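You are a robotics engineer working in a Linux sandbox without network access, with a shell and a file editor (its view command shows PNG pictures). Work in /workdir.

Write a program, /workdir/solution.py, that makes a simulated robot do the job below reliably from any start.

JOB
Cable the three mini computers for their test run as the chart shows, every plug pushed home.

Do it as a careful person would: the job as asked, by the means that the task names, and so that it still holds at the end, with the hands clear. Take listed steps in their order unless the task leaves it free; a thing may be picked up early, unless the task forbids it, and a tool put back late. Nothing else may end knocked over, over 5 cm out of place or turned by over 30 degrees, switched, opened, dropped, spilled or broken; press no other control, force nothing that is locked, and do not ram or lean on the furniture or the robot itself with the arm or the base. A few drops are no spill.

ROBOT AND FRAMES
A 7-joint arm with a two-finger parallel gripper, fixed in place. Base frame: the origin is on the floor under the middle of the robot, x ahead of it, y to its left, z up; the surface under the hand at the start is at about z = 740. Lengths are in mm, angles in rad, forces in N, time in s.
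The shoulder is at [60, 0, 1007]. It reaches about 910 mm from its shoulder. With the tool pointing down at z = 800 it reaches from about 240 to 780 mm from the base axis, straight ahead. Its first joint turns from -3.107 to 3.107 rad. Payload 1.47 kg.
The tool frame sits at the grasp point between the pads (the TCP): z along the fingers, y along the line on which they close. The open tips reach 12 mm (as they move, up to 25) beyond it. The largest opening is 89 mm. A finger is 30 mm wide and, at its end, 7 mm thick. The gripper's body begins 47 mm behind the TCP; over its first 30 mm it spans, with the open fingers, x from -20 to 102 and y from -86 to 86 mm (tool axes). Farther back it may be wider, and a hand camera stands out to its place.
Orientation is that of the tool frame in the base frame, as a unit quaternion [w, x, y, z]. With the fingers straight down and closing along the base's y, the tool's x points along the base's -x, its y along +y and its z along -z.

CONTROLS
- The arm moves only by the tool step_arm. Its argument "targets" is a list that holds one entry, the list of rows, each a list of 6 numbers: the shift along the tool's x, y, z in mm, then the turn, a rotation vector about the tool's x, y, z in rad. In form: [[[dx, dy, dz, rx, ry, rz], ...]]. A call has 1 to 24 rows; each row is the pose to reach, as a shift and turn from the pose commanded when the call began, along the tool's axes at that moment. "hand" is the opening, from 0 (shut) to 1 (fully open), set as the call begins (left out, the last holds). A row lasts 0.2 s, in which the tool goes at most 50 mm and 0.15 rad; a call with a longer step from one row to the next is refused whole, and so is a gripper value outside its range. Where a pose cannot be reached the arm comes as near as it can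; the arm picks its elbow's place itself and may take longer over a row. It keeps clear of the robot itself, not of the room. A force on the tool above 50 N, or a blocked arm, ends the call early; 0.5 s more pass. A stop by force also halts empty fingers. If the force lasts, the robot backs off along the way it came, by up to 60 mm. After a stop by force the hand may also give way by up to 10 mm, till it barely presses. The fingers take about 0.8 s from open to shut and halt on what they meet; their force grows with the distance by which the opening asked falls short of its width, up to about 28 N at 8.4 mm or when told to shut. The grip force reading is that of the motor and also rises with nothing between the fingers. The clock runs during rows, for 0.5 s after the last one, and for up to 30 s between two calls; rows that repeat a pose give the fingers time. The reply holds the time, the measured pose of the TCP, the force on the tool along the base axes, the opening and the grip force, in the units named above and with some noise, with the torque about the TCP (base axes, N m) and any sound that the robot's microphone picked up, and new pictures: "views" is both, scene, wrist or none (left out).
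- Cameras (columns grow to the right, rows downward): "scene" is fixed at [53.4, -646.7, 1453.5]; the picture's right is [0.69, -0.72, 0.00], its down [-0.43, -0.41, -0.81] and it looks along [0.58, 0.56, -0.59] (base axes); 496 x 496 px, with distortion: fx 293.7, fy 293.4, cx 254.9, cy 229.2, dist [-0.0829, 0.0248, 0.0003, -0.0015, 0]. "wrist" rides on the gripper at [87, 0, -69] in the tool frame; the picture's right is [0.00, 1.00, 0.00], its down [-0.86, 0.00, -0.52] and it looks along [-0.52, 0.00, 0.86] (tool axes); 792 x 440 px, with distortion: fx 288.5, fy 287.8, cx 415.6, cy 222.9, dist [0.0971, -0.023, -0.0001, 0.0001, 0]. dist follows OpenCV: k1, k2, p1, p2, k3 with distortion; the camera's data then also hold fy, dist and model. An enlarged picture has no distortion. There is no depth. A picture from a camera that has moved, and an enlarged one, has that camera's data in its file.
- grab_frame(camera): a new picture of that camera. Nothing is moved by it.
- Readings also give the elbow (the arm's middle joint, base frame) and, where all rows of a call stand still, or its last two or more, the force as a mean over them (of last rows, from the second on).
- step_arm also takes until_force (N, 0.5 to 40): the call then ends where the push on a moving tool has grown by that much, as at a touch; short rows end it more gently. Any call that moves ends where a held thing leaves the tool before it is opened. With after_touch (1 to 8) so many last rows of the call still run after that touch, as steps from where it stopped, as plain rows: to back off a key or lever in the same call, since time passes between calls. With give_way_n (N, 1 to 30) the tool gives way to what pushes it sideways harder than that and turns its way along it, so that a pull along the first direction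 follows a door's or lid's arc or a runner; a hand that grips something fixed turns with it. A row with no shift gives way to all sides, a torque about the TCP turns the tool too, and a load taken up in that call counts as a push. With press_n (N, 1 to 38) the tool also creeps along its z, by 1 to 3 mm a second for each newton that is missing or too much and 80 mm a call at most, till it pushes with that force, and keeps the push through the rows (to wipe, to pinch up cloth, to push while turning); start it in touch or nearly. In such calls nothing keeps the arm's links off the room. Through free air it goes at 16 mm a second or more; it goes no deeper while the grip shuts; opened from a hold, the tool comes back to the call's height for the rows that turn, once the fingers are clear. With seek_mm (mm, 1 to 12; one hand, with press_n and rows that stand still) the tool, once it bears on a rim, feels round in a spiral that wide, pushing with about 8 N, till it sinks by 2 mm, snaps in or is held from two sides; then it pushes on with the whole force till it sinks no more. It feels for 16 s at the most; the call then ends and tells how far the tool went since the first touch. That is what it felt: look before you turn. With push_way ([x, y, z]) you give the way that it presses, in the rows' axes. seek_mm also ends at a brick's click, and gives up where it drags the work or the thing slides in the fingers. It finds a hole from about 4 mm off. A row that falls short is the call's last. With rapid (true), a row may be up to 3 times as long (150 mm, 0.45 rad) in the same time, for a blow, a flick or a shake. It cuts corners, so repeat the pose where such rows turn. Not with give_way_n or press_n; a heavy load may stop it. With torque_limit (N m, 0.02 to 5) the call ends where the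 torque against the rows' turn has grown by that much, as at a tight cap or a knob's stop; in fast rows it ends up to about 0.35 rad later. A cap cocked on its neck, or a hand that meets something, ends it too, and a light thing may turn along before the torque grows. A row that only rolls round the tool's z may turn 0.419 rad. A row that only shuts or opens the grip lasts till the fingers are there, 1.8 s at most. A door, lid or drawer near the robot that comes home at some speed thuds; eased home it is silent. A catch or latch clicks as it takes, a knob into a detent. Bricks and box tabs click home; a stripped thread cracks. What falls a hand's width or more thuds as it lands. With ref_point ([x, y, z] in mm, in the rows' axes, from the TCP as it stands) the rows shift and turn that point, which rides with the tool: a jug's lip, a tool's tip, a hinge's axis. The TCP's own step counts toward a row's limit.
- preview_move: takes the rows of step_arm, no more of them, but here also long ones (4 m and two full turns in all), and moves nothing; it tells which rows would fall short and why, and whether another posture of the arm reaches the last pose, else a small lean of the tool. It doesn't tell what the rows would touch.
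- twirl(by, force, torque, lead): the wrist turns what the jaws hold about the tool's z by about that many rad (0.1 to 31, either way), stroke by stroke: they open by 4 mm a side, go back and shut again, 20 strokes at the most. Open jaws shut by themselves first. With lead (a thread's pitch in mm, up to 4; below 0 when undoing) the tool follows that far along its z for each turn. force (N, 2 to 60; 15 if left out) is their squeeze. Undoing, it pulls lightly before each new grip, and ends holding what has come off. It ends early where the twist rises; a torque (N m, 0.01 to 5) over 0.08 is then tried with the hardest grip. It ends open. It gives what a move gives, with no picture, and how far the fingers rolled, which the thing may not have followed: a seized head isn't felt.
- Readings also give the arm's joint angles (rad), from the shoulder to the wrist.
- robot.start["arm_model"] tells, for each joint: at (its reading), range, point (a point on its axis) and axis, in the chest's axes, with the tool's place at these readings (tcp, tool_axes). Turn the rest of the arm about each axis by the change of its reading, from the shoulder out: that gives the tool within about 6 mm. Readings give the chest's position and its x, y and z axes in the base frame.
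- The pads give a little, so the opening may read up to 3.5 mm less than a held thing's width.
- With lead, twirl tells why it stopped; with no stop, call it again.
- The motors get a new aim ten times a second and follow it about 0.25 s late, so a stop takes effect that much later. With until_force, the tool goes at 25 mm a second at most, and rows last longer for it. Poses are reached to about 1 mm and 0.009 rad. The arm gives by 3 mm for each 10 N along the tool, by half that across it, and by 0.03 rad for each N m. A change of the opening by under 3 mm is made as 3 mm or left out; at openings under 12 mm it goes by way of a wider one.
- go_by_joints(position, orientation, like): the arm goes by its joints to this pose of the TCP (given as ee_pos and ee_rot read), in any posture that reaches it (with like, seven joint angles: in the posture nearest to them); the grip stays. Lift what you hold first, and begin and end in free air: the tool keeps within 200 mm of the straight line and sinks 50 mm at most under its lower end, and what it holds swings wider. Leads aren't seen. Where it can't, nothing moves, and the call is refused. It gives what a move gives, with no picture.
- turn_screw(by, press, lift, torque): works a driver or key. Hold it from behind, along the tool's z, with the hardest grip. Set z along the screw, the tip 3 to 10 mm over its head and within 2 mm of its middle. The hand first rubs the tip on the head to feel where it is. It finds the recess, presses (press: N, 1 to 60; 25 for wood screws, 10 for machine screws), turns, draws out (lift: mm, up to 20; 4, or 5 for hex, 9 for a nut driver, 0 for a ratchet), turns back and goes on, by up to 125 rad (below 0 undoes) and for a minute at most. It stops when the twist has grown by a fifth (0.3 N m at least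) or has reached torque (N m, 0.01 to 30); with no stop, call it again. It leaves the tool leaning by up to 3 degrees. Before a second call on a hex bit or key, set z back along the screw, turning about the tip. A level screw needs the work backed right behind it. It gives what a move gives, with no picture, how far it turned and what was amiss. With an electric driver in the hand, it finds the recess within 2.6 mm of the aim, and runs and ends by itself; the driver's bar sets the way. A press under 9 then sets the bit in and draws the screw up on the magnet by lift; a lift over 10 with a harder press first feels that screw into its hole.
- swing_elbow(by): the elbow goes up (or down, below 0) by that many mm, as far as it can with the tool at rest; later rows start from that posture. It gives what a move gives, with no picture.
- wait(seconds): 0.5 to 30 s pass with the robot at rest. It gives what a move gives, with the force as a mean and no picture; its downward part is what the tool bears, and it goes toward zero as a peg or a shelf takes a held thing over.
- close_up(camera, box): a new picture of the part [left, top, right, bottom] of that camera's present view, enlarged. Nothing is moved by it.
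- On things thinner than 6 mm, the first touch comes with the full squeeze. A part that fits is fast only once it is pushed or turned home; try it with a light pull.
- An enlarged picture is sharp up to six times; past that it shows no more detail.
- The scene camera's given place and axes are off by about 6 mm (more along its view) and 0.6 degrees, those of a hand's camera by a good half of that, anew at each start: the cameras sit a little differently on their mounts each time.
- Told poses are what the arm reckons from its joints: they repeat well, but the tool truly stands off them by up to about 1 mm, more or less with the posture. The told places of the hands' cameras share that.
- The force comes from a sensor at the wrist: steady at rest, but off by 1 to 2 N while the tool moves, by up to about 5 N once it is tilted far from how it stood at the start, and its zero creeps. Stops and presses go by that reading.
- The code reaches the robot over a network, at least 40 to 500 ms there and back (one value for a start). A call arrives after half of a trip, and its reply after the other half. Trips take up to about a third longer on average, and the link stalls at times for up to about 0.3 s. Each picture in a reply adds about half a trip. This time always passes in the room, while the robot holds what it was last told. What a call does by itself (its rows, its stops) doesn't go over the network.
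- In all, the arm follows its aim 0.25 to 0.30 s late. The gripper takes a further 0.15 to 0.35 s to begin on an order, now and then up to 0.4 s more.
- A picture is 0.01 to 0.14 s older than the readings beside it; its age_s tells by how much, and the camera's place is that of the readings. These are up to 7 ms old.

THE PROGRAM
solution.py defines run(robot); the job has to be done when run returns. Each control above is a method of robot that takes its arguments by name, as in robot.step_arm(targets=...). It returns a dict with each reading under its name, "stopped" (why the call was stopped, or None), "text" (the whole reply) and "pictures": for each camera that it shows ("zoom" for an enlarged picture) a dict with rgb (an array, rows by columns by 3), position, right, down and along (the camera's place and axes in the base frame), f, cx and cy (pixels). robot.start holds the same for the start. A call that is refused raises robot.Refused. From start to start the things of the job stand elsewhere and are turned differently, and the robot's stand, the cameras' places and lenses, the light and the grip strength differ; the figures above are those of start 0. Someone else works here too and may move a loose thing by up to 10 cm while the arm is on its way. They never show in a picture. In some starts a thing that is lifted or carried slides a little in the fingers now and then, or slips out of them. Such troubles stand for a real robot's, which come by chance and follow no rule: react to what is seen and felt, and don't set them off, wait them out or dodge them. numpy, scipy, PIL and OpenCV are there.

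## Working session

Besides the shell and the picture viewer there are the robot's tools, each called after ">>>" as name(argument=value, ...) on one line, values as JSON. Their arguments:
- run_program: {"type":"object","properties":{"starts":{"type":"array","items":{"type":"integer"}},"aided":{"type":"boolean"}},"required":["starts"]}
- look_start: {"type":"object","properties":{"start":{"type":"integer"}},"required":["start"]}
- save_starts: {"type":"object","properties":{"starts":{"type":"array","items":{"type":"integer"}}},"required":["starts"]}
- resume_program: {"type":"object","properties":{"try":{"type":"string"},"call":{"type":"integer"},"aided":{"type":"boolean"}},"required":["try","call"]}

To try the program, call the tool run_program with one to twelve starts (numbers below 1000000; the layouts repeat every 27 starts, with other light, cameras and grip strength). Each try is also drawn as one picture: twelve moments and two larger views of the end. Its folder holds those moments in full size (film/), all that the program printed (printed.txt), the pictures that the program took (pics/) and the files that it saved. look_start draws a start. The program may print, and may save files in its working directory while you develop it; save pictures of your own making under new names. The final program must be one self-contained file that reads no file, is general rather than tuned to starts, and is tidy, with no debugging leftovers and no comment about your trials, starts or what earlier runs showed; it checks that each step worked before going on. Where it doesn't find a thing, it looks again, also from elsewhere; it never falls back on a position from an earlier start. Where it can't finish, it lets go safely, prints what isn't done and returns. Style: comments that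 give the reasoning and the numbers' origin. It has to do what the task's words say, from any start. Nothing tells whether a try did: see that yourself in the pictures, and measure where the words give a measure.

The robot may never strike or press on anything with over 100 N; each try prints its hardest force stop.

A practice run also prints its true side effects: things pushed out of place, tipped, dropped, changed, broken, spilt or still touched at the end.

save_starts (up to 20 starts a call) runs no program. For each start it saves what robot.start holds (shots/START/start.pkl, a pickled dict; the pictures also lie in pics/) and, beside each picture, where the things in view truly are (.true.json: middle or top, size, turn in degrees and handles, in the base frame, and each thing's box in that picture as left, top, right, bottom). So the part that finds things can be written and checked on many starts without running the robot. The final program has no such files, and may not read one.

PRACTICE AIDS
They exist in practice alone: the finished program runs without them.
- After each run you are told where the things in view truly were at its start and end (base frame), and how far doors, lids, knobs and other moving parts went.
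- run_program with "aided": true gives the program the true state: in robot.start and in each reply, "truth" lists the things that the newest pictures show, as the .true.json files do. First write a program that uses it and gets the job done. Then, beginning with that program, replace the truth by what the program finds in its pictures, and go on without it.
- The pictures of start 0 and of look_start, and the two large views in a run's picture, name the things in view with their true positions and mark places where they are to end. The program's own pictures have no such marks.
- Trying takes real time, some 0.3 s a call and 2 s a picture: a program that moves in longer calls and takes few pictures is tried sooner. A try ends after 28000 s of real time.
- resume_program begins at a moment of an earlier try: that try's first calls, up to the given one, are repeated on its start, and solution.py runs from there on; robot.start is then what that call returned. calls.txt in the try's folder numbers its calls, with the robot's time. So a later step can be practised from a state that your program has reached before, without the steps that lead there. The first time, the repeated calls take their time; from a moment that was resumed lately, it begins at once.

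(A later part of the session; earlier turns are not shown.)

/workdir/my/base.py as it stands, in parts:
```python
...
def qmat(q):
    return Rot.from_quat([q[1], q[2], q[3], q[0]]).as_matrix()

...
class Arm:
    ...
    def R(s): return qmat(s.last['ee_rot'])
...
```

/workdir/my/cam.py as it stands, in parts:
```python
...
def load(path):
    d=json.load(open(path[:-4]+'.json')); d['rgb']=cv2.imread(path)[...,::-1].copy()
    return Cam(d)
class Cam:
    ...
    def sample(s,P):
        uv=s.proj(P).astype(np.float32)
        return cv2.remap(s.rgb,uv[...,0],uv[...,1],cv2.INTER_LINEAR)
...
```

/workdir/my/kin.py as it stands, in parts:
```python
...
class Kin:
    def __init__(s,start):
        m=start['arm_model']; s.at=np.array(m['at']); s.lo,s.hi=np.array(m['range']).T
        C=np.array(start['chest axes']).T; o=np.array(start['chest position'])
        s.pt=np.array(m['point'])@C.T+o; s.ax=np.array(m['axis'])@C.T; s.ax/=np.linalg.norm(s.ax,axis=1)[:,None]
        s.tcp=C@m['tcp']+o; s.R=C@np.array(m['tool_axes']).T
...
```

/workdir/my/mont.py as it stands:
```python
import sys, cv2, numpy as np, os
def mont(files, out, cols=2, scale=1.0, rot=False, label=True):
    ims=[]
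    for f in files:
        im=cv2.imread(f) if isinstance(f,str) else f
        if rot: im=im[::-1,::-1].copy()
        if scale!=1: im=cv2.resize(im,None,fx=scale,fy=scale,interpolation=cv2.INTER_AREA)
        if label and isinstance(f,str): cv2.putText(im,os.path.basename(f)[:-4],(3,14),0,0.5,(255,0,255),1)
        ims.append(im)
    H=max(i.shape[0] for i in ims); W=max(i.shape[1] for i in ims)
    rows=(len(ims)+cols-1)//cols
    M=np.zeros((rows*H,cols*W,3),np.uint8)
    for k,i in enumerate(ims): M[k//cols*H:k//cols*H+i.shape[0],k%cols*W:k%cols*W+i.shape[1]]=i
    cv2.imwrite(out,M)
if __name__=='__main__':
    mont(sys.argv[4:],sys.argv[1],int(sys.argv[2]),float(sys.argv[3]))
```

View /workdir/my/a.png

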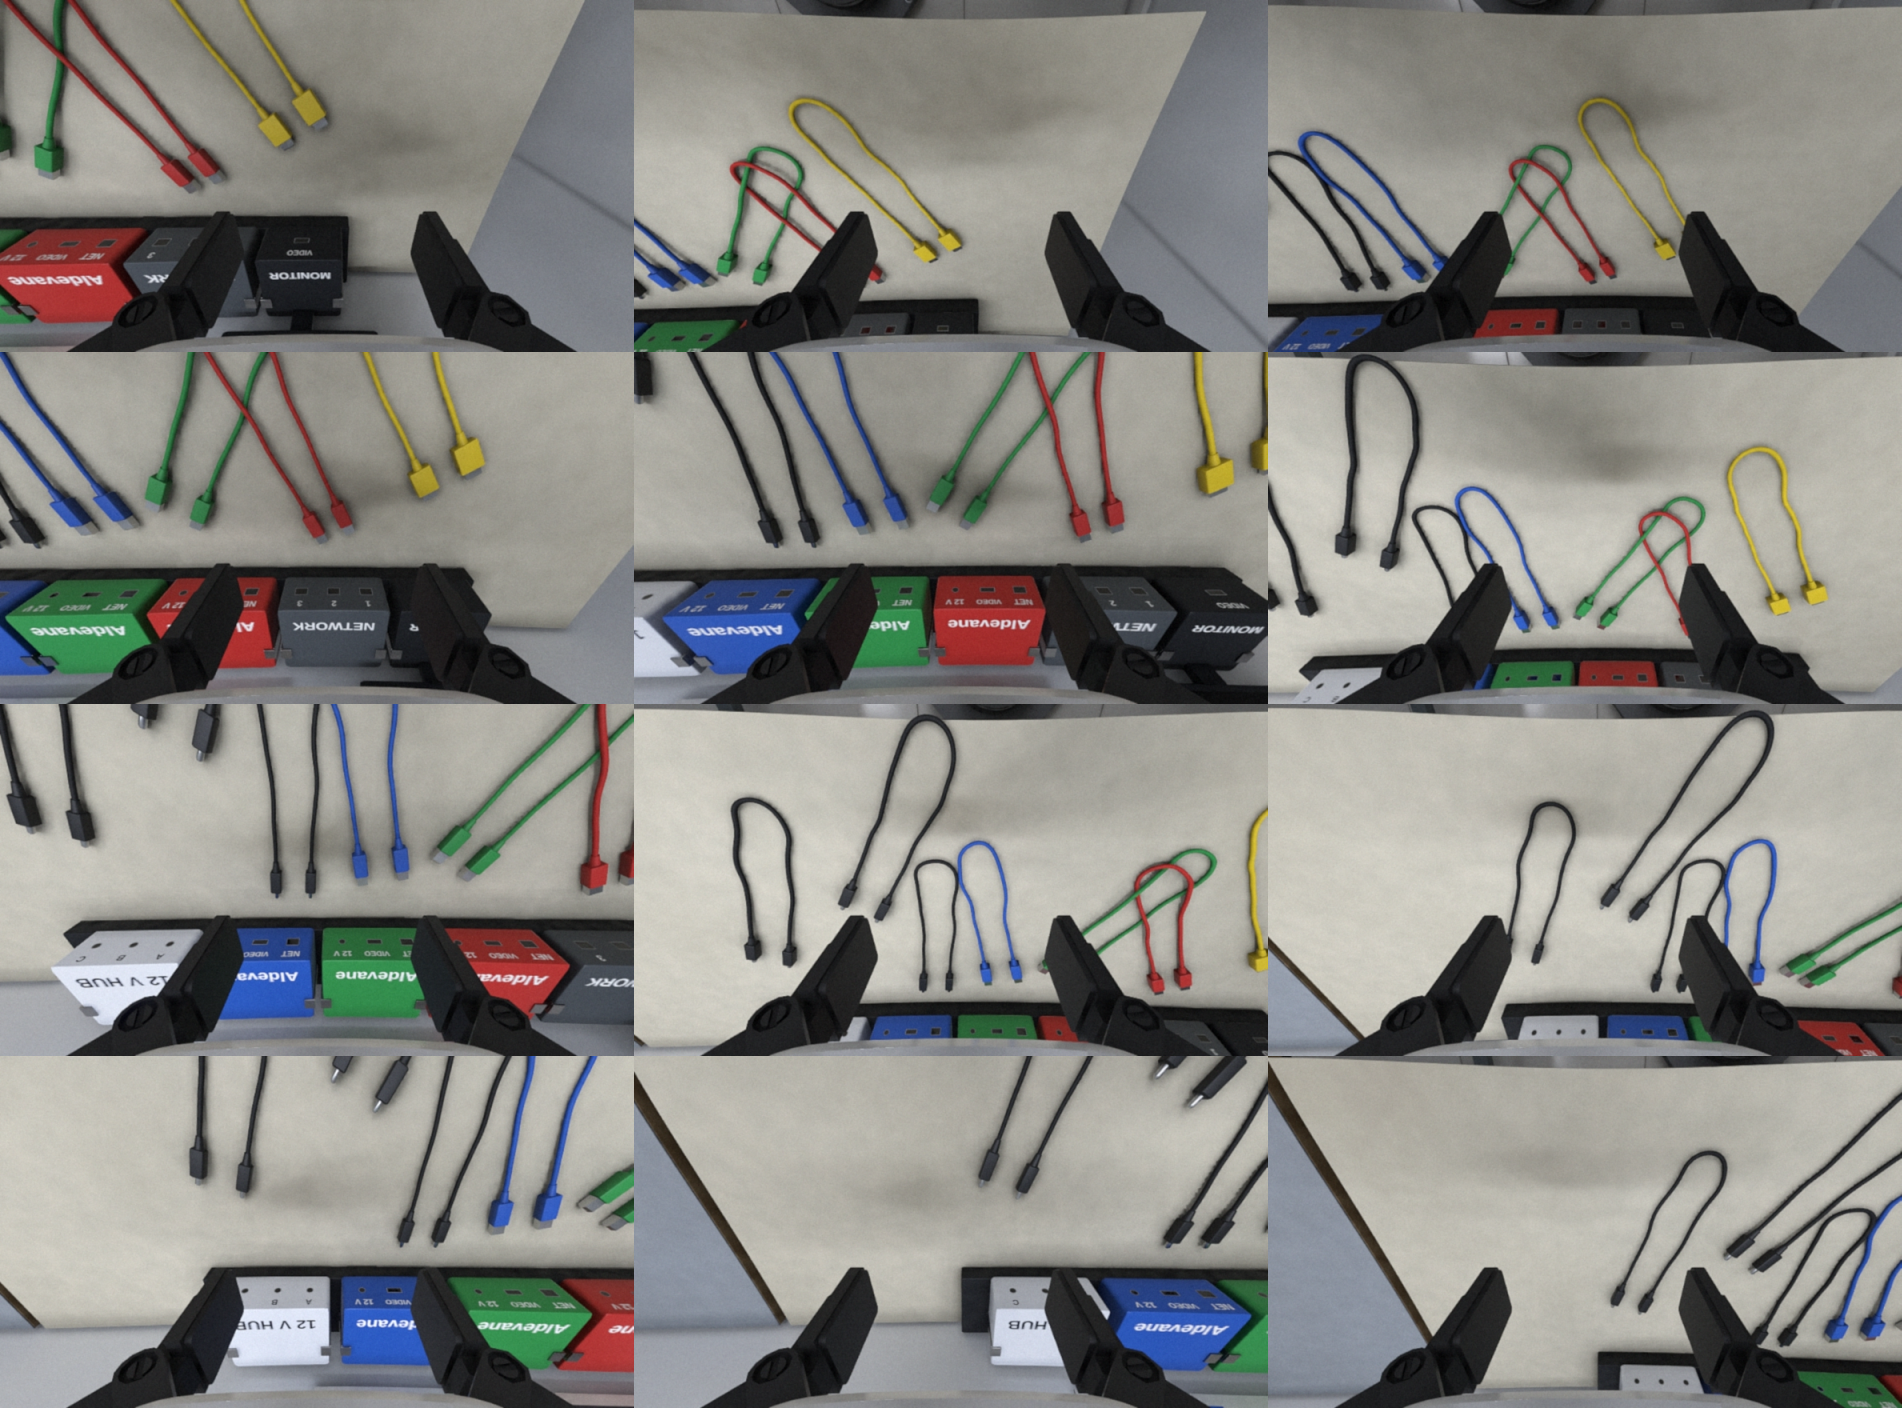

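```bash
cd /workdir/my; cat > rect7.py <<'E'
import pickle,sys,cv2,numpy as np,re
from cam import Cam
st=sys.argv[1]
s,log=pickle.load(open(f'../runs/007_start{st}/log.pkl','rb'))
g=re.search(r'green \[(.*?)\]',open(f'../runs/007_start{st}/printed.txt').read()).group(1).split()
fx,gy=float(g[0])+10,float(g[1])
ys=np.arange(gy+420,gy-340,-0.4); zs=np.arange(825,755,-0.4)
P=np.stack(np.broadcast_arrays(fx,ys[None,:],zs[:,None]),-1)
out=[Cam(r['pictures']['wrist']).sample(P)[...,::-1] for t,r in log if t in('over','cal')]
cv2.imwrite('a.png',np.vstack(out))
E
python rect7.py 10; ls ../runs/005_start0/pics ../runs/004_start0/pics | grep png | tr '\n' ' '
```

```text
000_scene.png 000_wrist.png 001_scene.png 001_wrist.png 002_zoom.png 003_wrist.png 004_zoom.png 005_wrist.png 007_zoom.png 008_wrist.png 009_zoom.png 010_wrist.png 012_zoom.png 013_wrist.png 014_zoom.png 015_wrist.png 017_zoom.png 018_wrist.png 019_scene.png 019_wrist.png 000_scene.png 000_wrist.png 019_wrist.png 020_wrist.png 022_wrist.png 023_zoom.png 024_scene.png 024_wrist.png 025_scene.png 025_wrist.png 026_zoom.png 027_zoom.png 028_scene.png 028_wrist.png 029_zoom.png 030_scene.png 030_wrist.png 031_zoom.png 032_zoom.png 034_scene.png 034_wrist.png 035_scene.png 035_wrist.png 
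```

View /workdir/my/a.png

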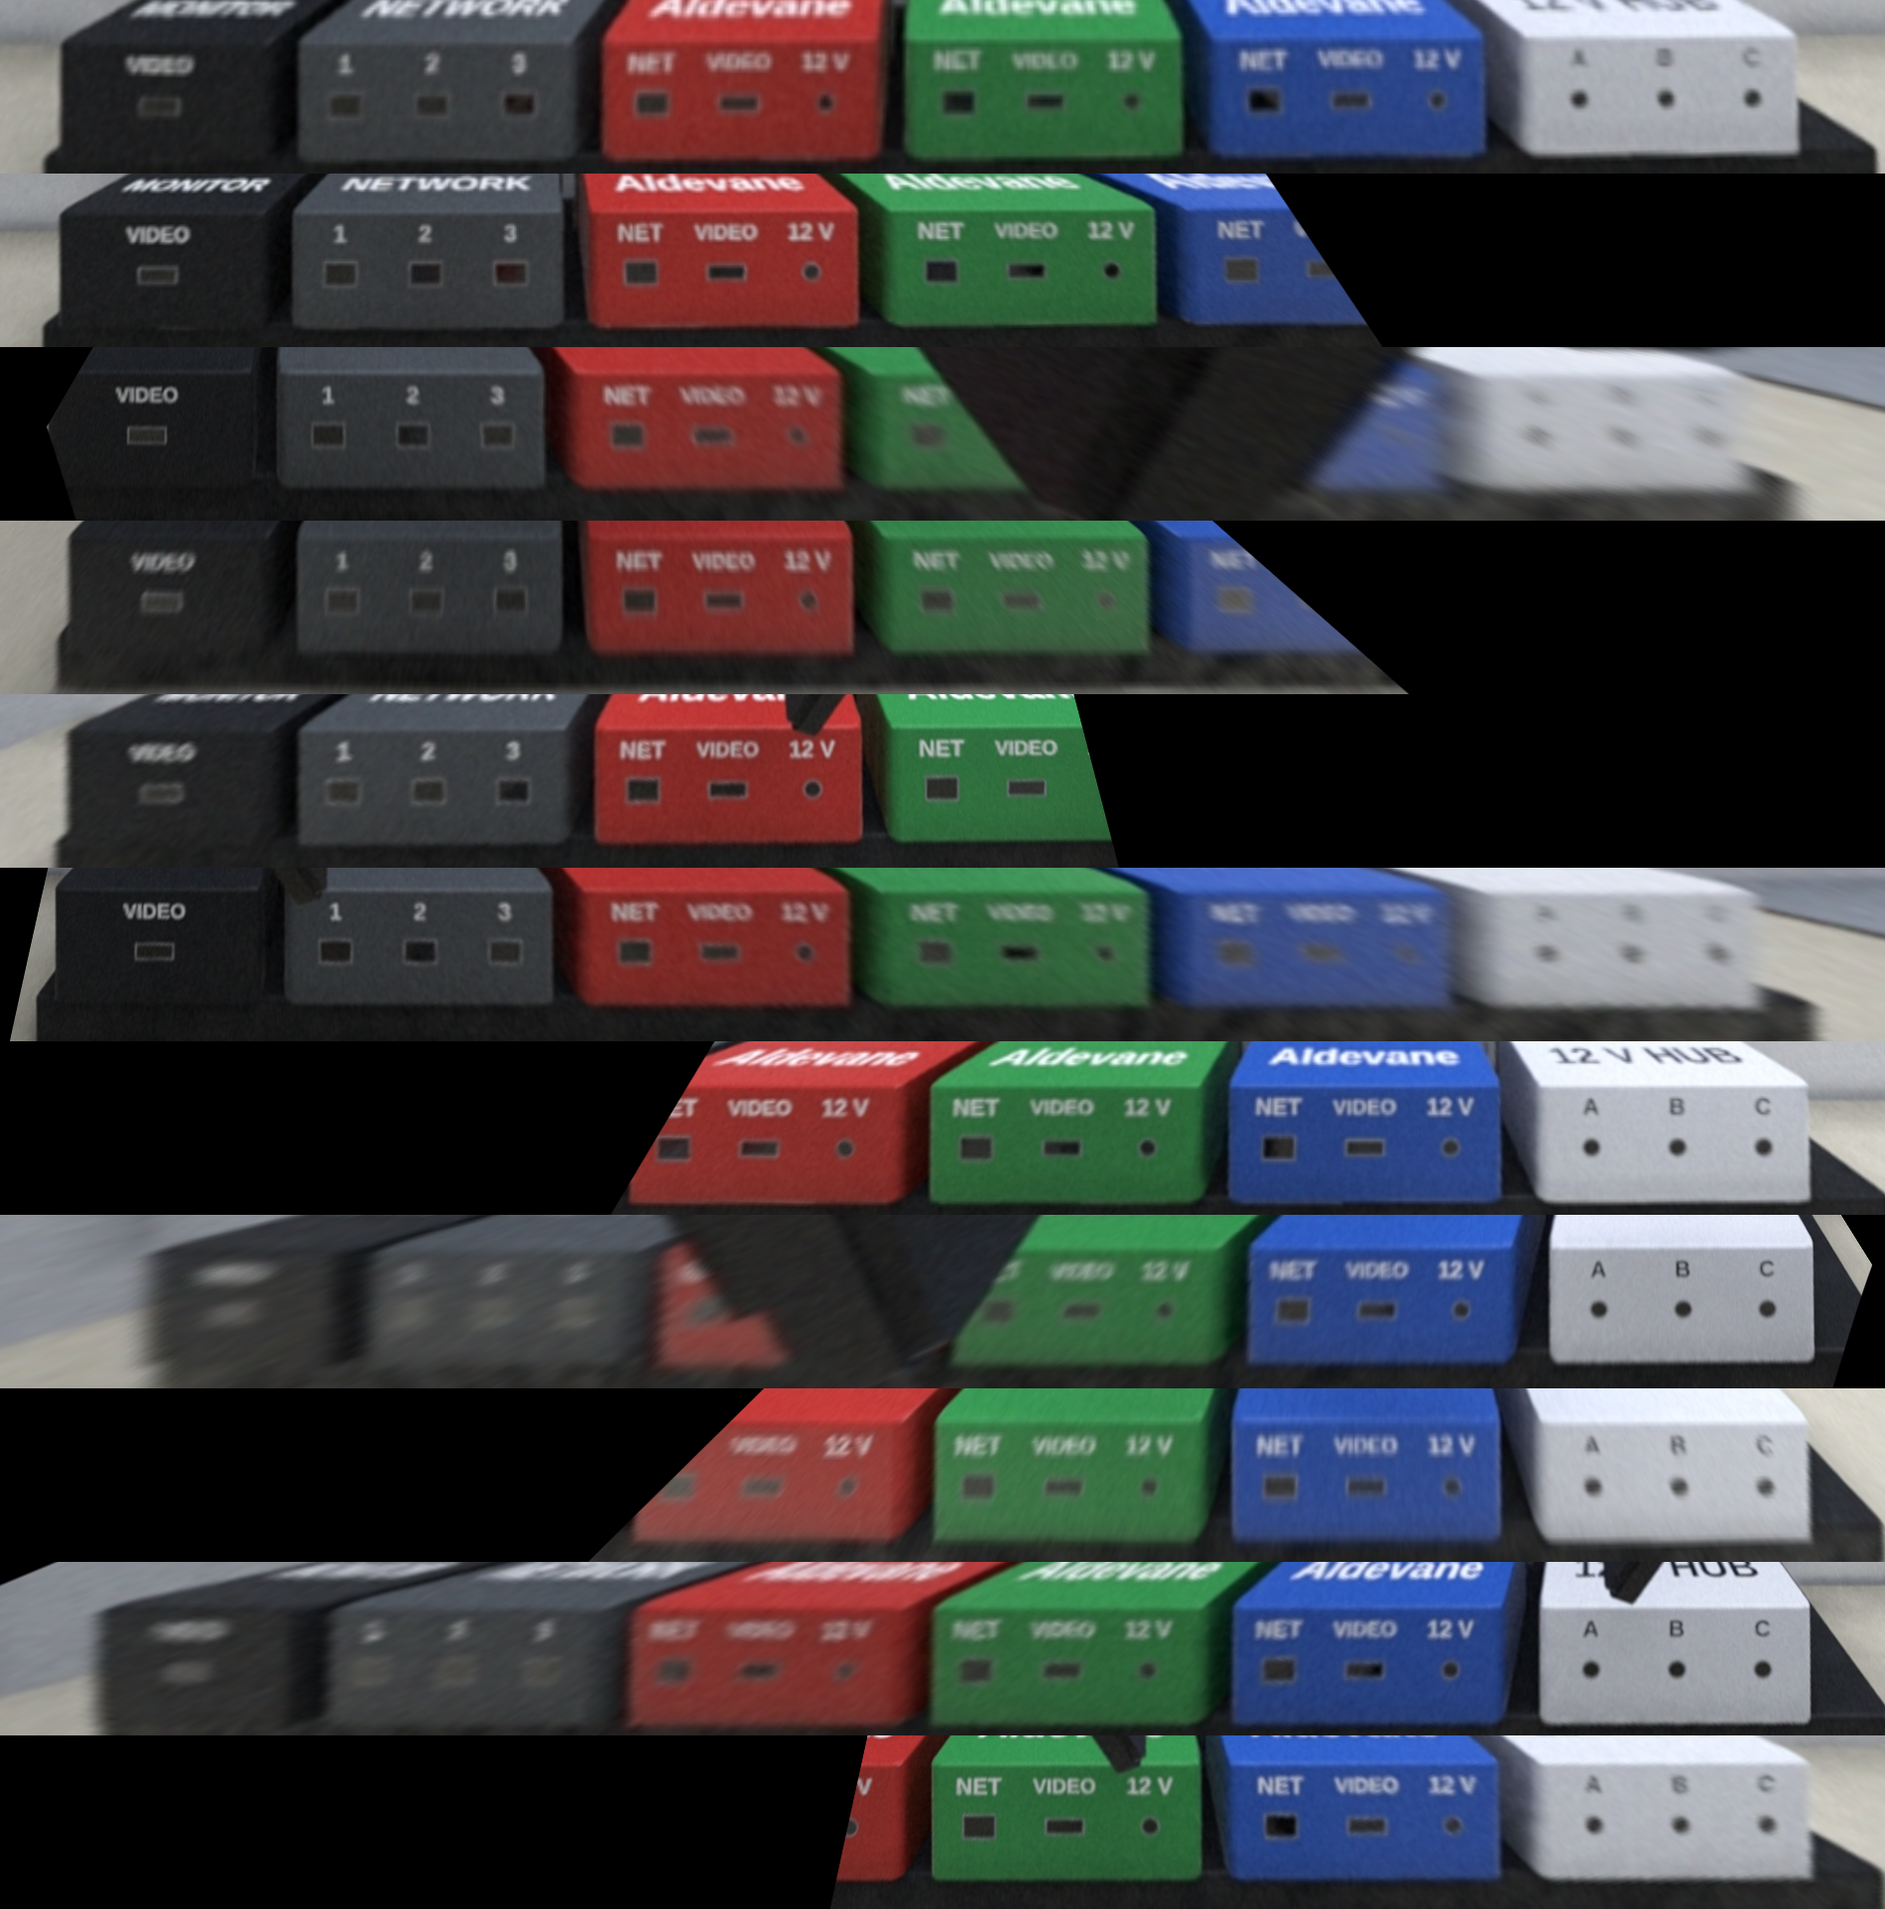

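```bash
mkdir -p /workdir/my/src; cd /workdir/my; cat > cal1.py <<'E'
import pickle,sys,cv2,numpy as np,re
from scipy.spatial.transform import Rotation as Rot
from scipy.optimize import least_squares
from base import qmat
class View:
    def __init__(s,r,cam='wrist'):
        d=r['pictures'][cam]; s.rgb=d['rgb']; s.T=qmat(r['ee_rot']); s.t=np.array(r['ee_pos'])
        s.p0=np.array(d['position'],float); u,_,v=np.linalg.svd(np.array([d['right'],d['down'],d['along']])); s.R0=u@v
        s.f0=np.array([d['f'],d.get('fy',d['f'])]); s.c=np.array([d['cx'],d['cy']]); s.dist=np.array(d.get('dist',[0]*5),float)
        s.mount(np.zeros(10))
    def mount(s,m):
        s.p=s.p0+s.T@m[:3]; s.R=s.R0@(s.T@Rot.from_rotvec(m[3:6]).as_matrix()@s.T.T).T
        s.f=s.f0*(1+m[6]); s.dk=m[7]; s.dc=m[8:10]
    def proj(s,P):
        c=(np.asarray(P,float)-s.p)@s.R.T
        z=np.maximum(c[...,2],1e-3); x,y=c[...,0]/z,c[...,1]/z
        k1,k2,p1,p2,k3=s.dist; k1=k1+s.dk; r2=x*x+y*y; g=1+r2*(k1+r2*(k2+r2*k3))
        uv=np.stack([x*g+2*p1*x*y+p2*(r2+2*x*x),y*g+p1*(r2+2*y*y)+2*p2*x*y],-1)*s.f+s.c+s.dc
        uv[(r2>2.6)|(c[...,2]<1)]=-1e4
        return uv
    def sample(s,P):
        uv=s.proj(P).astype(np.float32)
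        return cv2.remap(s.rgb,uv[...,0],uv[...,1],cv2.INTER_LINEAR).astype(np.float32)
BOX={'M':(366.5,'v'),'N':(253.5,'nnn'),'R':(126.5,'nvp'),'G':(0,'nvp'),'B':(-126.5,'nvp'),'H':(-257.5,'ppp')}
SOCK=[(b,y+36*((len(k)-1)/2-i),c) for b,(y,k) in BOX.items() for i,c in enumerate(k)]
def shape(kind,Y,Z):
    if kind=='p': return np.hypot(Y,Z)-3.4
    w,h={'n':(6.5,4.6),'v':(7.7,2.9)}[kind]
    return np.maximum(abs(Y)-w,abs(Z)-h)
RES=0.5
def grid(a,b): return np.meshgrid(np.arange(-a,a+.01,RES),np.arange(-b,b+.01,RES))
def peak(S):
    j,i=np.unravel_index(S.argmax(),S.shape)
    if not(0<j<S.shape[0]-1 and 0<i<S.shape[1]-1): return 0,0,0
    f=lambda a,b,c:0.5*(a-c)/(a-2*b+c-1e-9)
    return S[j,i],(i+f(*S[j,i-1:i+2])-(S.shape[1]-1)/2)*RES,(j+f(*S[j-1:j+2,i])-(S.shape[0]-1)/2)*RES
def visible(v,P):
    uv=v.proj(P); d=P-v.p
    return (uv[...,0]>8).all()&(uv[...,0]<784).all()&(uv[...,1]>8).all()&(uv[...,1]<432).all() and np.linalg.norm(d,axis=-1).max()**2/d[...,0].min()<650
def findbox(v,b,C,span):
    if not visible(v,C+np.array([[0,46,0],[0,-46,0]])): return None
    Y,Z=grid(50,9); sd=np.min([shape(k,Y-36*(1-i),Z) for i,k in enumerate(BOX[b][1])],0)
    T=cv2.GaussianBlur(np.clip(sd/RES+.5,0,1).astype(np.float32),(0,0),1.5)
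    Y,Z=grid(50+span,9+span); I=v.sample(C+np.stack([0*Y,Y,Z],-1)).max(-1)
    return peak(cv2.matchTemplate(I,T,cv2.TM_CCOEFF_NORMED))
def findsock(v,b,k,C,span):
    if not visible(v,C): return None
    Y,Z=grid(11,8); sd=shape(k,Y,Z)
    Y,Z=grid(11+span,8+span); I=v.sample(C+np.stack([0*Y,Y,Z],-1)).max(-1)
    if b in 'MN':
        T=np.exp(-(sd/0.8)**2/2).astype(np.float32)
        hp=lambda A:A-cv2.GaussianBlur(A,(0,0),3)
        T=hp(T); I=hp(cv2.GaussianBlur(I,(0,0),.7))
    else: T=cv2.GaussianBlur(np.clip(sd/RES+.5,0,1).astype(np.float32),(0,0),1.5)
    return peak(cv2.matchTemplate(I,T,cv2.TM_CCOEFF_NORMED))
def place(r,y,b):
    k=list(BOX).index(b)
    return np.array([r[0]-r[3]*y,r[1]+y+r[4+k],r[2]+r[10]*y])
def ba(V,obs,x0,sig):
    def res(x):
        out=[]
        for i,v in enumerate(V):
            v.mount(x[:10]); o=[o for o in obs if o[0]==i]
            if o: out.append((v.proj(np.array([place(x[10:],y,b) for _,b,y,_ in o]))-[a[3] for a in o]).ravel()/0.4)
        return np.concatenate(out+[(x-x00)/sig])
    x00=x0.copy(); x00[:10]=0; x00[13:]=0
    r=least_squares(res,x0,loss='soft_l1',x_scale=sig); e=res(r.x)[:-len(x0)]*0.4
    return r.x,e,np.sqrt(np.diag(np.linalg.inv(r.jac.T@r.jac)))
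def calib(st,intr=1,sel=None):
    s,log=pickle.load(open(f'../runs/007_start{st}/log.pkl','rb'))
    g=re.search(r'green \[(.*?)\]',open(f'../runs/007_start{st}/printed.txt').read()).group(1).split()
    V=[View(r) for t,r in log if t in('over','cal')]
    if sel: V=[V[i] for i in sel]
    x=np.r_[np.zeros(10),float(g[0])+10,float(g[1]),789,np.zeros(8)]
    sig=np.r_[[4]*3,[.01]*3,.02*intr+1e-7,.02*intr+1e-7,[3*intr+1e-4]*2,30,30,10,.02,2,2,2,.01,2,2,.003]
    obs=[]
    for i,v in enumerate(V):
        for b in 'RGBH':
            C=place(x[10:],BOX[b][0],b); f=findbox(v,b,C,16)
            if f and f[0]>0.55: obs.append((i,b,BOX[b][0],v.proj(C+[0,f[1],f[2]])))
    x,e,_=ba(V,obs,x,sig); n1=len(obs); e1=np.abs(e).max()
    for span in(4,2.5):
        obs=[]
        for i,v in enumerate(V):
            for b,y,k in SOCK:
                C=place(x[10:],y,b); f=findsock(v,b,k,C,span)
                if f and f[0]>(0.45 if b in 'MN' else 0.7): obs.append((i,b,y,v.proj(C+[0,f[1],f[2]])))
        x,e,sd=ba(V,obs,x,sig)
    return x,e,sd,obs,n1,e1,log,V
if __name__=='__main__':
    np.set_printoptions(suppress=True,precision=2,linewidth=200)
    for st in (10,18,23,12,3,20,25,4,22,8,13,24):
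        x,e,sd,obs,n1,e1,_,_=calib(st,int(sys.argv[1]))
        print(st,n1,round(e1,1),len(obs),'rms',e.std().round(2),'t',x[:3],'r',np.degrees(x[3:6]),'f,k',100*x[6:8],x[8:10],'rail',x[10:13],(1000*x[[13,20]]).round(1),x[14:20])
    print(sd*np.r_[1,1,1,57,57,57,100,100,[1]*5,1000,[1]*6,1000])
E
time python cal1.py 1;  python cal1.py 0
```

```text
10 18 3.8 74 rms 0.67 t [ 1.04  5.28 -6.88] r [-0.11 -0.57  0.63] f,k [0.35 0.27] [1.59 0.11] rail [579.86 -43.85 784.66] [-10.    7.8] [ 1.29  0.99  0.55 -0.   -0.2   0.05]
18 17 0.6 81 rms 0.24 t [ 2.89 -3.47 -1.39] r [-0.03  0.17  0.  ] f,k [0.54 0.1 ] [-0.48 -0.22] rail [ 680.37 -143.02  787.01] [-0.3 -1. ] [ 1.53  1.01  0.8  -0.   -0.54 -0.5 ]
23 17 0.6 89 rms 0.2 t [ 5.33  0.33 -0.75] r [ 0.12 -0.23 -0.03] f,k [ 0.   -0.02] [-0.26 -0.37] rail [679.33  59.15 787.45] [ 1. -0.] [ 0.35  0.43  0.54 -0.   -0.53 -0.69]
12 18 0.5 88 rms 0.19 t [-0.62  1.56  2.81] r [-0.13  0.25  0.28] f,k [0.16 0.08] [-0.38 -0.27] rail [579.05   8.29 787.14] [ 0.7 -0.5] [ 0.52  0.53  0.5  -0.   -0.46 -0.37]
3 17 0.3 89 rms 0.16 t [-2.15  2.16  4.45] r [-0.01  0.02 -0.04] f,k [-0.14 -0.02] [-0.58 -0.42] rail [ 630.08 -141.11  787.16] [ 0.1 -0.2] [ 0.91  0.81  0.64 -0.   -0.55 -0.61]
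20 17 0.5 88 rms 0.23 t [-0.17  0.52  2.11] r [ 0.09  0.15 -0.5 ] f,k [-0.4  -0.08] [-0.29 -0.22] rail [579.75 -92.71 786.52] [-0.  -0.4] [ 1.24  1.05  0.77 -0.   -0.52 -0.45]
25 18 0.4 88 rms 0.23 t [-2.15  0.74 -3.59] r [ 0.05 -0.03  0.04] f,k [0.45 0.16] [-0.72 -0.51] rail [578.47   8.36 787.18] [-0.7 -0.4] [ 1.35  0.98  0.72 -0.   -0.48 -0.52]
4 18 0.8 89 rms 0.28 t [ 0.22 -3.19  5.09] r [ 0.35 -0.44  0.31] f,k [-0.06  0.09] [-0.36 -0.01] rail [629.49 -41.16 787.15] [0.1 0.5] [ 0.58  0.65  0.49  0.   -0.78 -1.15]
22 18 0.4 87 rms 0.2 t [ 0.55 -3.24  6.05] r [-0.07  0.33  0.03] f,k [ 0.03 -0.31] [ 0.04 -0.49] rail [678.83 -42.74 786.77] [1.1 0.2] [ 0.33  0.16  0.37  0.   -0.52 -0.42]
8 18 0.4 87 rms 0.18 t [-1.9   2.6  -2.43] r [-0.05 -0.05 -0.31] f,k [0.11 0.09] [-0.28  0.5 ] rail [679.9    8.45 787.29] [-0.4 -1. ] [ 0.54  0.62  0.62 -0.   -0.31 -0.14]
13 18 1.1 86 rms 0.49 t [ 0.29 -0.46 -2.66] r [-0.04 -0.13  0.27] f,k [-0.04 -0.13] [-0.77 -0.04] rail [578.2  -43.23 786.92] [-6.8  2.2] [ 0.9   0.79  0.65 -0.   -0.2   0.13]
24 18 0.3 89 rms 0.18 t [0.21 2.01 0.41] r [ 0.24 -0.22  0.15] f,k [-0.07  0.01] [-0.17 -0.65] rail [678.99 -41.15 786.99] [ 0.6 -1.5] [ 0.94  0.76  0.6  -0.   -0.48 -0.52]
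[0.33 0.24 0.54 0.04 0.12 0.03 0.21 0.21 0.27 0.58 0.17 0.18 0.17 0.51 0.2  0.15 0.17 0.01 0.15 0.18 0.53]
10 18 3.7 74 rms 0.69 t [ 0.46  4.46 -5.85] r [ 0.02 -0.57  0.67] f,k [-0.  0.] [ 0. -0.] rail [579.8  -44.26 784.74] [-10.1   6.9] [ 1.01  1.23  0.89 -0.    0.11  0.26]
18 17 0.7 81 rms 0.28 t [ 2.6  -3.21 -0.41] r [-0.07  0.09 -0.01] f,k [0. 0.] [-0.  0.] rail [ 680.18 -142.86  787.02] [-0.1 -0.7] [ 1.38  0.96  0.76 -0.   -0.66 -0.5 ]
23 17 0.6 89 rms 0.21 t [ 5.43  0.45 -0.75] r [ 0.09 -0.3  -0.04] f,k [ 0. -0.] [-0. -0.] rail [679.27  59.24 787.4 ] [1.1 0.1] [ 0.33  0.38  0.5   0.   -0.61 -0.72]
12 18 0.5 88 rms 0.19 t [-0.67  1.8   3.19] r [-0.15  0.18  0.27] f,k [0. 0.] [-0. -0.] rail [578.94   8.37 787.12] [ 0.7 -0.4] [ 0.5   0.5   0.5  -0.   -0.54 -0.34]
3 17 0.3 89 rms 0.17 t [-1.98  2.45  4.21] r [-0.05 -0.05 -0.06] f,k [-0. -0.] [-0. -0.] rail [ 630.06 -140.94  787.1 ] [ 0.2 -0.1] [ 0.92  0.69  0.56 -0.   -0.69 -0.63]
20 17 0.5 88 rms 0.24 t [0.04 0.64 1.32] r [ 0.07  0.16 -0.51] f,k [-0.  0.] [-0. -0.] rail [579.86 -92.64 786.46] [-0.1 -0.4] [ 1.34  0.94  0.69 -0.   -0.56 -0.51]
25 18 0.5 89 rms 0.26 t [-2.33  1.1  -2.63] r [-0.01 -0.17  0.02] f,k [ 0. -0.] [-0. -0.] rail [578.26   8.58 787.14] [-0.7 -0.2] [ 1.31  0.88  0.66 -0.   -0.69 -0.5 ]
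4 18 0.8 89 rms 0.29 t [ 0.2  -3.    5.09] r [ 0.33 -0.44  0.3 ] f,k [-0.  0.] [-0.  0.] rail [629.5  -41.09 787.15] [0.  0.6] [ 0.64  0.58  0.5   0.   -0.82 -1.12]
22 18 0.5 87 rms 0.22 t [ 0.89 -3.22  5.8 ] r [-0.05  0.22  0.04] f,k [ 0. -0.] [-0. -0.] rail [678.72 -42.69 786.68] [1.2 0.3] [ 0.19  0.18  0.22  0.   -0.59 -0.57]
8 18 0.4 87 rms 0.19 t [-2.1   2.74 -2.21] r [-0.08  0.04 -0.32] f,k [0. 0.] [-0.  0.] rail [679.92   8.53 787.38] [-0.4 -1. ] [ 0.58  0.56  0.62 -0.   -0.37 -0.16]
13 18 1.1 86 rms 0.5 t [ 0.41 -0.   -2.86] r [-0.09 -0.13  0.25] f,k [ 0. -0.] [-0. -0.] rail [578.18 -42.99 786.91] [-6.8  2.5] [ 0.88  0.68  0.51 -0.   -0.37  0.07]
24 18 0.3 89 rms 0.18 t [0.38 2.07 0.36] r [ 0.22 -0.34  0.15] f,k [-0. -0.] [-0. -0.] rail [678.91 -41.13 786.88] [ 0.7 -1.5] [ 0.95  0.74  0.61 -0.   -0.5  -0.49]
[0.23 0.21 0.15 0.04 0.04 0.03 0.   0.   0.   0.   0.13 0.15 0.14 0.51 0.18 0.13 0.12 0.01 0.13 0.14 0.53]
real	0m9.521s
user	0m8.277s
sys	0m0.580s
```

```bash
cd /workdir/my; cat > t.py <<'E'
from cal1 import *
np.set_printoptions(suppress=True,precision=2,linewidth=200)
for st in (10,13,4):
    x,e,sd,obs,n1,e1,log,V=calib(st,0); e=e.reshape(-1,2); I=np.array([o[0] for o in obs])
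    L=[r for t,r in log if t in('over','cal')]
    for i,r in enumerate(L): print(st,i,(I==i).sum(),e[I==i].mean(0),e[I==i].std(0),r['joint angles'],r['chest position'],r['pictures']['wrist']['age_s'],r['clock'])
E
python t.py; grep -n -i "plug" ../runs/005_start0/printed.txt | head; cat ../runs/005_start0/printed.txt | tail -30 | cut -c1-220
```

```text
10 0 11 [-0.49 -0.01] [0.2  0.49] [0.915, -1.424, -0.695, 2.861, -1.107, 1.199, -2.34] [-0.1, -0.1, 1007.0] 0.035 2.2
10 1 9 [0.22 0.85] [0.38 0.61] [1.665, -0.545, -1.244, 2.525, -1.286, 0.709, -1.792] [-0.1, -0.1, 1007.0] 0.036 4.6
10 2 5 [ 0.29 -1.21] [0.06 0.47] [2.358, -0.363, -1.763, 2.107, -0.777, 1.014, -1.438] [-0.1, -0.1, 1007.0] 0.027 7.2
10 3 6 [ 0.11 -0.59] [0.56 0.26] [2.262, -0.703, -1.684, 1.899, -0.744, 1.251, -2.309] [-0.1, -0.1, 1007.0] 0.051 9.7
10 4 8 [-0.35  0.56] [0.35 0.37] [1.58, -1.002, -1.478, 2.435, -0.955, 0.686, -2.494] [-0.1, -0.1, 1007.0] 0.043 11.9
10 5 4 [-0.17 -2.23] [1.08 0.03] [2.779, -0.476, -1.972, 1.977, -0.991, 1.332, -1.843] [-0.1, -0.1, 1007.0] 0.043 14.7
10 6 11 [ 0.02 -0.07] [0.49 0.34] [0.347, -0.229, -0.778, 2.613, 0.246, 0.243, 2.461] [0.0, -0.0, 1007.0] 0.043 38.0
10 7 7 [0.09 0.13] [0.11 0.11] [0.433, 0.211, -1.007, 2.086, 0.588, 0.935, 1.531] [-0.1, -0.1, 1007.0] 0.044 40.6
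10 8 5 [ 0.52 -0.68] [0.2  0.15] [0.693, 0.419, -1.168, 1.911, 0.435, 1.096, 2.491] [-0.1, -0.1, 1007.0] 0.034 43.2
10 9 8 [-0.01  0.39] [0.28 0.09] [0.159, 0.41, -0.958, 1.939, 0.904, 1.279, 1.869] [-0.1, -0.1, 1007.0] 0.05 45.4
10 10 0 [nan nan] [nan nan] [1.515, 1.005, -1.656, 2.429, 0.983, 0.682, 2.442] [-0.1, -0.1, 1007.0] 0.038 48.5
13 0 11 [0.2  0.09] [0.06 0.16] [-1.108, -1.571, 0.733, 2.841, 1.222, 1.414, 2.251] [-0.0, -0.1, 1007.0] 0.034 2.6
13 1 11 [-0.11 -0.09] [0.12 0.13] [-1.934, -0.962, 1.332, 2.468, 1.532, 1.121, 1.698] [-0.0, -0.1, 1007.0] 0.026 5.0
13 2 6 [-0.11  0.15] [0.18 0.11] [-2.409, -0.813, 1.576, 1.995, 1.148, 1.377, 1.223] [-0.0, -0.1, 1007.0] 0.044 7.7
13 3 5 [ 0.18 -0.15] [0.23 0.02] [-2.33, -1.052, 1.501, 1.819, 1.054, 1.504, 2.133] [-0.0, -0.1, 1007.0] 0.049 10.3
13 4 8 [0.12 0.7 ] [0.19 0.14] [-2.737, -0.813, 1.73, 1.878, 1.241, 1.63, 1.73] [-0.0, -0.1, 1007.0] 0.033 12.6
13 5 8 [ 0.17 -0.58] [0.19 0.04] [-1.709, -1.396, 1.424, 2.361, 1.288, 1.018, 2.293] [-0.0, -0.1, 1007.0] 0.043 15.5
13 6 10 [-0.48 -0.37] [0.15 0.13] [-0.321, -0.211, 0.702, 2.613, -0.255, 0.232, -2.501] [-0.0, -0.1, 1007.0] 0.032 40.7
13 7 6 [-0.18 -0.65] [0.22 0.17] [-0.438, 0.185, 0.969, 2.101, -0.569, 0.908, -1.576] [-0.0, -0.1, 1007.0] 0.026 43.3
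13 8 6 [-0.14 -0.18] [0.24 0.1 ] [-0.648, 0.382, 1.068, 1.897, -0.37, 1.084, -2.573] [-0.0, -0.1, 1007.0] 0.051 46.0
13 9 8 [0.26 0.82] [0.08 0.33] [-1.606, 0.567, 1.677, 2.471, -0.274, 0.443, -2.983] [-0.0, -0.1, 1007.0] 0.025 48.2
13 10 7 [0.15 1.46] [0.17 0.65] [-1.468, -0.478, 1.998, 2.032, -0.129, 0.916, -2.417] [-0.0, -0.1, 1007.0] 0.042 51.0
4 0 11 [0.13 0.13] [0.09 0.12] [0.71, -1.274, -0.606, 2.882, -0.942, 1.0, -2.459] [-0.0, -0.1, 1007.1] 0.043 2.3
4 1 10 [-0.05 -0.15] [0.07 0.07] [1.328, 0.002, -1.002, 2.421, -0.581, 0.283, -2.288] [-0.0, -0.1, 1007.1] 0.034 5.0
4 2 6 [-0.16  0.05] [0.08 0.15] [1.264, 0.377, -0.887, 1.934, 0.026, 0.831, -2.028] [-0.0, -0.1, 1007.1] 0.025 7.7
4 3 6 [-0.02 -0.03] [0.08 0.16] [0.833, 0.44, -0.648, 1.674, 0.293, 1.126, -3.037] [-0.0, -0.1, 1007.1] 0.048 10.5
4 4 8 [-0.05 -0.19] [0.04 0.25] [-1.297, 0.508, 1.426, 2.295, -0.15, 0.456, -3.061] [-0.0, -0.1, 1007.1] 0.039 13.0
4 5 7 [0.06 0.84] [0.1 0.2] [-0.066, 0.51, 0.817, 1.773, -0.949, 1.292, -1.951] [-0.0, -0.1, 1007.1] 0.03 15.9
4 6 11 [ 0.23 -0.1 ] [0.26 0.04] [0.264, -0.003, -0.593, 2.424, 0.576, 0.286, 2.302] [-0.0, -0.1, 1007.1] 0.018 40.5
4 7 7 [-0.1   0.09] [0.1  0.08] [0.126, 0.311, -0.641, 1.909, 0.576, 0.941, 1.625] [-0.0, -0.1, 1007.1] 0.032 43.2
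4 8 7 [-0.11 -0.01] [0.17 0.16] [0.346, 0.473, -0.775, 1.679, 0.358, 1.138, 2.608] [-0.0, -0.1, 1007.1] 0.033 46.0
4 9 8 [0.11 0.28] [0.18 0.08] [-0.075, 0.452, -0.635, 1.778, 0.86, 1.23, 2.007] [-0.0, -0.1, 1007.1] 0.023 48.3
4 10 8 [-0.06 -0.66] [0.15 0.15] [1.3, 0.511, -1.428, 2.3, 0.148, 0.445, 3.058] [-0.0, -0.1, 1007.1] 0.05 51.3
13:     {'name': 'red network plug', 'centre': [571.0, 158.0, 792.0], 'yaw': -79.0, 'tilt': 89, 'foot_top_z': [785.0, 799.0]}
14:     {'name': 'red network plug', 'centre': [578.0, 117.0, 746.0], 'yaw': -79.0, 'tilt': 90, 'foot_top_z': [740.0, 753.0]}
17:     {'name': 'red network plug', 'centre': [636.0, 200.0, 791.0], 'yaw': -90.0, 'tilt': 90, 'foot_top_z': [784.0, 797.0]}
18:     {'name': 'red network plug', 'centre': [594.0, 109.0, 746.0], 'yaw': -118.0, 'tilt': 90, 'foot_top_z': [740.0, 753.0]}
21:     {'name': 'red network plug', 'centre': [654.0, 200.0, 791.0], 'yaw': -90.0, 'tilt': 90, 'foot_top_z': [784.0, 798.0]}
22:     {'name': 'red network plug', 'centre': [602.0, 103.0, 746.0], 'yaw': -124.0, 'tilt': 90, 'foot_top_z': [740.0, 753.0]}
25:     {'name': 'red network plug', 'centre': [665.0, 198.0, 789.0], 'yaw': -89.0, 'tilt': 88, 'foot_top_z': [781.0, 796.0]}
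26:     {'name': 'red network plug', 'centre': [607.0, 100.0, 746.0], 'yaw': -127.0, 'tilt': 90, 'foot_top_z': [740.0, 753.0]}
30:     {'name': 'red network plug', 'centre': [665.0, 198.0, 789.0], 'yaw': -89.0, 'tilt': 88, 'foot_top_z': [781.0, 796.0]}
31:     {'name': 'red network plug', 'centre': [607.0, 100.0, 746.0], 'yaw': -127.0, 'tilt': 90, 'foot_top_z': [740.0, 753.0]}
touch 22 | clock: 17.6; ee_pos: [330.1, 169.4, 764.8]; force: [-0.2, -0.1, 0.9]; torque: [0.0, -0.02, 0.0]; opening: 21.6; finger_force: 0.0; stopped in row 7: the force on the tool changed by as much as was asked; the c
   | clock: 18.9; ee_pos: [330.0, 169.4, 764.9]; force: [-0.3, -0.2, 0.5]; mean force: [-0.17, -0.15, 0.63]; torque: [0.02, -0.04, 0.0]; opening: 21.6; finger_force: 0.0 | stopped None
touch 12 | clock: 22.8; ee_pos: [329.7, 170.4, 764.8]; force: [-0.2, -0.1, 0.7]; torque: [0.0, -0.02, 0.0]; opening: 11.5; finger_force: 0.1; stopped in row 7: the force on the tool changed by as much as was asked; the c
   | clock: 24.1; ee_pos: [329.7, 170.4, 764.8]; force: [-0.2, -0.1, 0.8]; mean force: [-0.14, -0.11, 0.7]; torque: [0.0, -0.02, 0.0]; opening: 11.5; finger_force: 0.1 | stopped None
down | clock: 29.6; ee_pos: [564.2, 157.0, 766.2]; force: [0.0, -0.1, 0.7]; torque: [0.0, 0.01, 0.0]; opening: 27.6; finger_force: 0.0 | stopped None
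grip | clock: 31.3; ee_pos: [564.2, 157.1, 766.4]; force: [-0.1, -0.3, 0.7]; mean force: [-0.12, -0.31, 0.77]; torque: [0.03, -0.01, 0.0]; opening: 15.1; finger_force: 27.6 | stopped None
lift | clock: 33.7; ee_pos: [565.6, 156.9, 812.1]; force: [0.3, -0.3, 0.0]; torque: [0.03, 0.05, 0.0]; opening: 14.9; finger_force: 27.6 | stopped None
     {'name': 'red network lead', 'centre': [459.0, 118.0, 756.0], 'corners': [[379.0, 119.0, 745.0], [384.0, 91.0, 742.0], [555.0, 112.0, 746.0], [548.0, 153.0, 792.0]], 'top_z': 792.0}
     {'name': 'red network plug', 'centre': [571.0, 158.0, 792.0], 'yaw': -79.0, 'tilt': 89, 'foot_top_z': [785.0, 799.0]}
     {'name': 'red network plug', 'centre': [578.0, 117.0, 746.0], 'yaw': -79.0, 'tilt': 90, 'foot_top_z': [740.0, 753.0]}
front | clock: 36.2; ee_pos: [630.3, 200.1, 810.7]; force: [-0.1, -0.1, 0.3]; torque: [0.01, -0.01, 0.0]; opening: 14.9; finger_force: 28.6 | stopped None
     {'name': 'red network lead', 'centre': [507.0, 195.0, 757.0], 'corners': [[429.0, 216.0, 744.0], [573.0, 120.0, 746.0], [612.0, 200.0, 791.0], [443.0, 241.0, 749.0]], 'top_z': 791.0}
     {'name': 'red network plug', 'centre': [636.0, 200.0, 791.0], 'yaw': -90.0, 'tilt': 90, 'foot_top_z': [784.0, 797.0]}
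     {'name': 'red network plug', 'centre': [594.0, 109.0, 746.0], 'yaw': -118.0, 'tilt': 90, 'foot_top_z': [740.0, 753.0]}
touch | clock: 40.8; ee_pos: [648.3, 200.0, 810.7]; force: [-3.0, -0.8, -0.1]; torque: [0.07, 0.08, 0.01]; opening: 14.9; finger_force: 27.9 | stopped None
     {'name': 'red network lead', 'centre': [524.0, 198.0, 757.0], 'corners': [[447.0, 225.0, 746.0], [582.0, 117.0, 746.0], [630.0, 200.0, 791.0], [463.0, 248.0, 750.0]], 'top_z': 791.0}
     {'name': 'red network plug', 'centre': [654.0, 200.0, 791.0], 'yaw': -90.0, 'tilt': 90, 'foot_top_z': [784.0, 798.0]}
     {'name': 'red network plug', 'centre': [602.0, 103.0, 746.0], 'yaw': -124.0, 'tilt': 90, 'foot_top_z': [740.0, 753.0]}
seek | clock: 48.7; ee_pos: [660.5, 198.2, 809.0]; force: [-0.7, 0.0, -0.2]; mean force: [-8.74, -0.08, 1.29]; torque: [0.03, -0.01, -0.05]; opening: 14.9; finger_force: 27.5; the tool went since the first touch: [12.0, 
     {'name': 'red network lead', 'centre': [534.0, 199.0, 758.0], 'corners': [[459.0, 229.0, 746.0], [588.0, 114.0, 746.0], [641.0, 198.0, 790.0], [476.0, 252.0, 751.0]], 'top_z': 790.0}
     {'name': 'red network plug', 'centre': [665.0, 198.0, 789.0], 'yaw': -89.0, 'tilt': 88, 'foot_top_z': [781.0, 796.0]}
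     {'name': 'red network plug', 'centre': [607.0, 100.0, 746.0], 'yaw': -127.0, 'tilt': 90, 'foot_top_z': [740.0, 753.0]}
open | clock: 51.2; ee_pos: [660.5, 198.2, 809.0]; force: [0.3, -0.4, 0.4]; mean force: [0.02, -0.43, 0.36]; torque: [0.06, 0.04, -0.01]; opening: 24.0; finger_force: 0.0 | stopped None
up | clock: 52.8; ee_pos: [660.5, 198.4, 848.4]; force: [-0.4, -0.5, 0.5]; torque: [0.07, -0.06, -0.01]; opening: 24.0; finger_force: 0.1 | stopped None
     {'name': 'red network lead', 'centre': [534.0, 199.0, 757.0], 'corners': [[459.0, 229.0, 746.0], [588.0, 114.0, 746.0], [641.0, 198.0, 789.0], [476.0, 252.0, 751.0]], 'top_z': 789.0}
     {'name': 'red network plug', 'centre': [665.0, 198.0, 789.0], 'yaw': -89.0, 'tilt': 88, 'foot_top_z': [781.0, 796.0]}
     {'name': 'red network plug', 'centre': [607.0, 100.0, 746.0], 'yaw': -127.0, 'tilt': 90, 'foot_top_z': [740.0, 753.0]}
     {'name': 'red network lead', 'centre': [534.0, 199.0, 757.0], 'corners': [[459.0, 229.0, 746.0], [588.0, 114.0, 746.0], [641.0, 198.0, 789.0], [476.0, 252.0, 751.0]], 'top_z': 789.0}
     {'name': 'red network plug', 'centre': [665.0, 198.0, 789.0], 'yaw': -89.0, 'tilt': 88, 'foot_top_z': [781.0, 796.0]}
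     {'name': 'red network plug', 'centre': [607.0, 100.0, 746.0], 'yaw': -127.0, 'tilt': 90, 'foot_top_z': [740.0, 753.0]}/workdir/my/t.py:6: RuntimeWarning: Mean of empty slice.
  for i,r in enumerate(L): print(st,i,(I==i).sum(),e[I==i].mean(0),e[I==i].std(0),r['joint angles'],r['chest position'],r['pictures']['wrist']['age_s'],r['clock'])
numpy/_core/_methods.py:136: RuntimeWarning: invalid value encountered in divide
  ret = um.true_divide(
numpy/_core/_methods.py:222: RuntimeWarning: Degrees of freedom <= 0 for slice
  ret = _var(a, axis=axis, dtype=dtype, out=out, ddof=ddof,
numpy/_core/_methods.py:180: RuntimeWarning: invalid value encountered in divide
  arrmean = um.true_divide(arrmean, div, out=arrmean,
numpy/_core/_methods.py:211: RuntimeWarning: invalid value encountered in divide
  ret = um.true_divide(
```

```bash
cd /workdir/my; python mont.py b.png 2 0.9 ../runs/005_start0/pics/{005_wrist,007_zoom,009_zoom,010_wrist,012_zoom,014_zoom,017_zoom,018_wrist}.png
```

```text
[ WARN:0@0.010] global loadsave.cpp:275 findDecoder imread_('../runs/005_start0/pics/005_wrist.png'): can't open/read file: check file path/integrity
Traceback (most recent call last):
  File "/workdir/my/mont.py", line 16, in <module>
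    mont(sys.argv[4:],sys.argv[1],int(sys.argv[2]),float(sys.argv[3]))
    ~~~~^^^^^^^^^^^^^^^^^^^^^^^^^^^^^^^^^^^^^^^^^^^^^^^^^^^^^^^^^^^^^^
  File "/workdir/my/mont.py", line 7, in mont
    if scale!=1: im=cv2.resize(im,None,fx=scale,fy=scale,interpolation=cv2.INTER_AREA)
                    ~~~~~~~~~~^^^^^^^^^^^^^^^^^^^^^^^^^^^^^^^^^^^^^^^^^^^^^^^^^^^^^^^^
cv2.error: OpenCV(4.12.0) /io/opencv/modules/imgproc/src/resize.cpp:4208: error: (-215:Assertion failed) !ssize.empty() in function 'resize'
```

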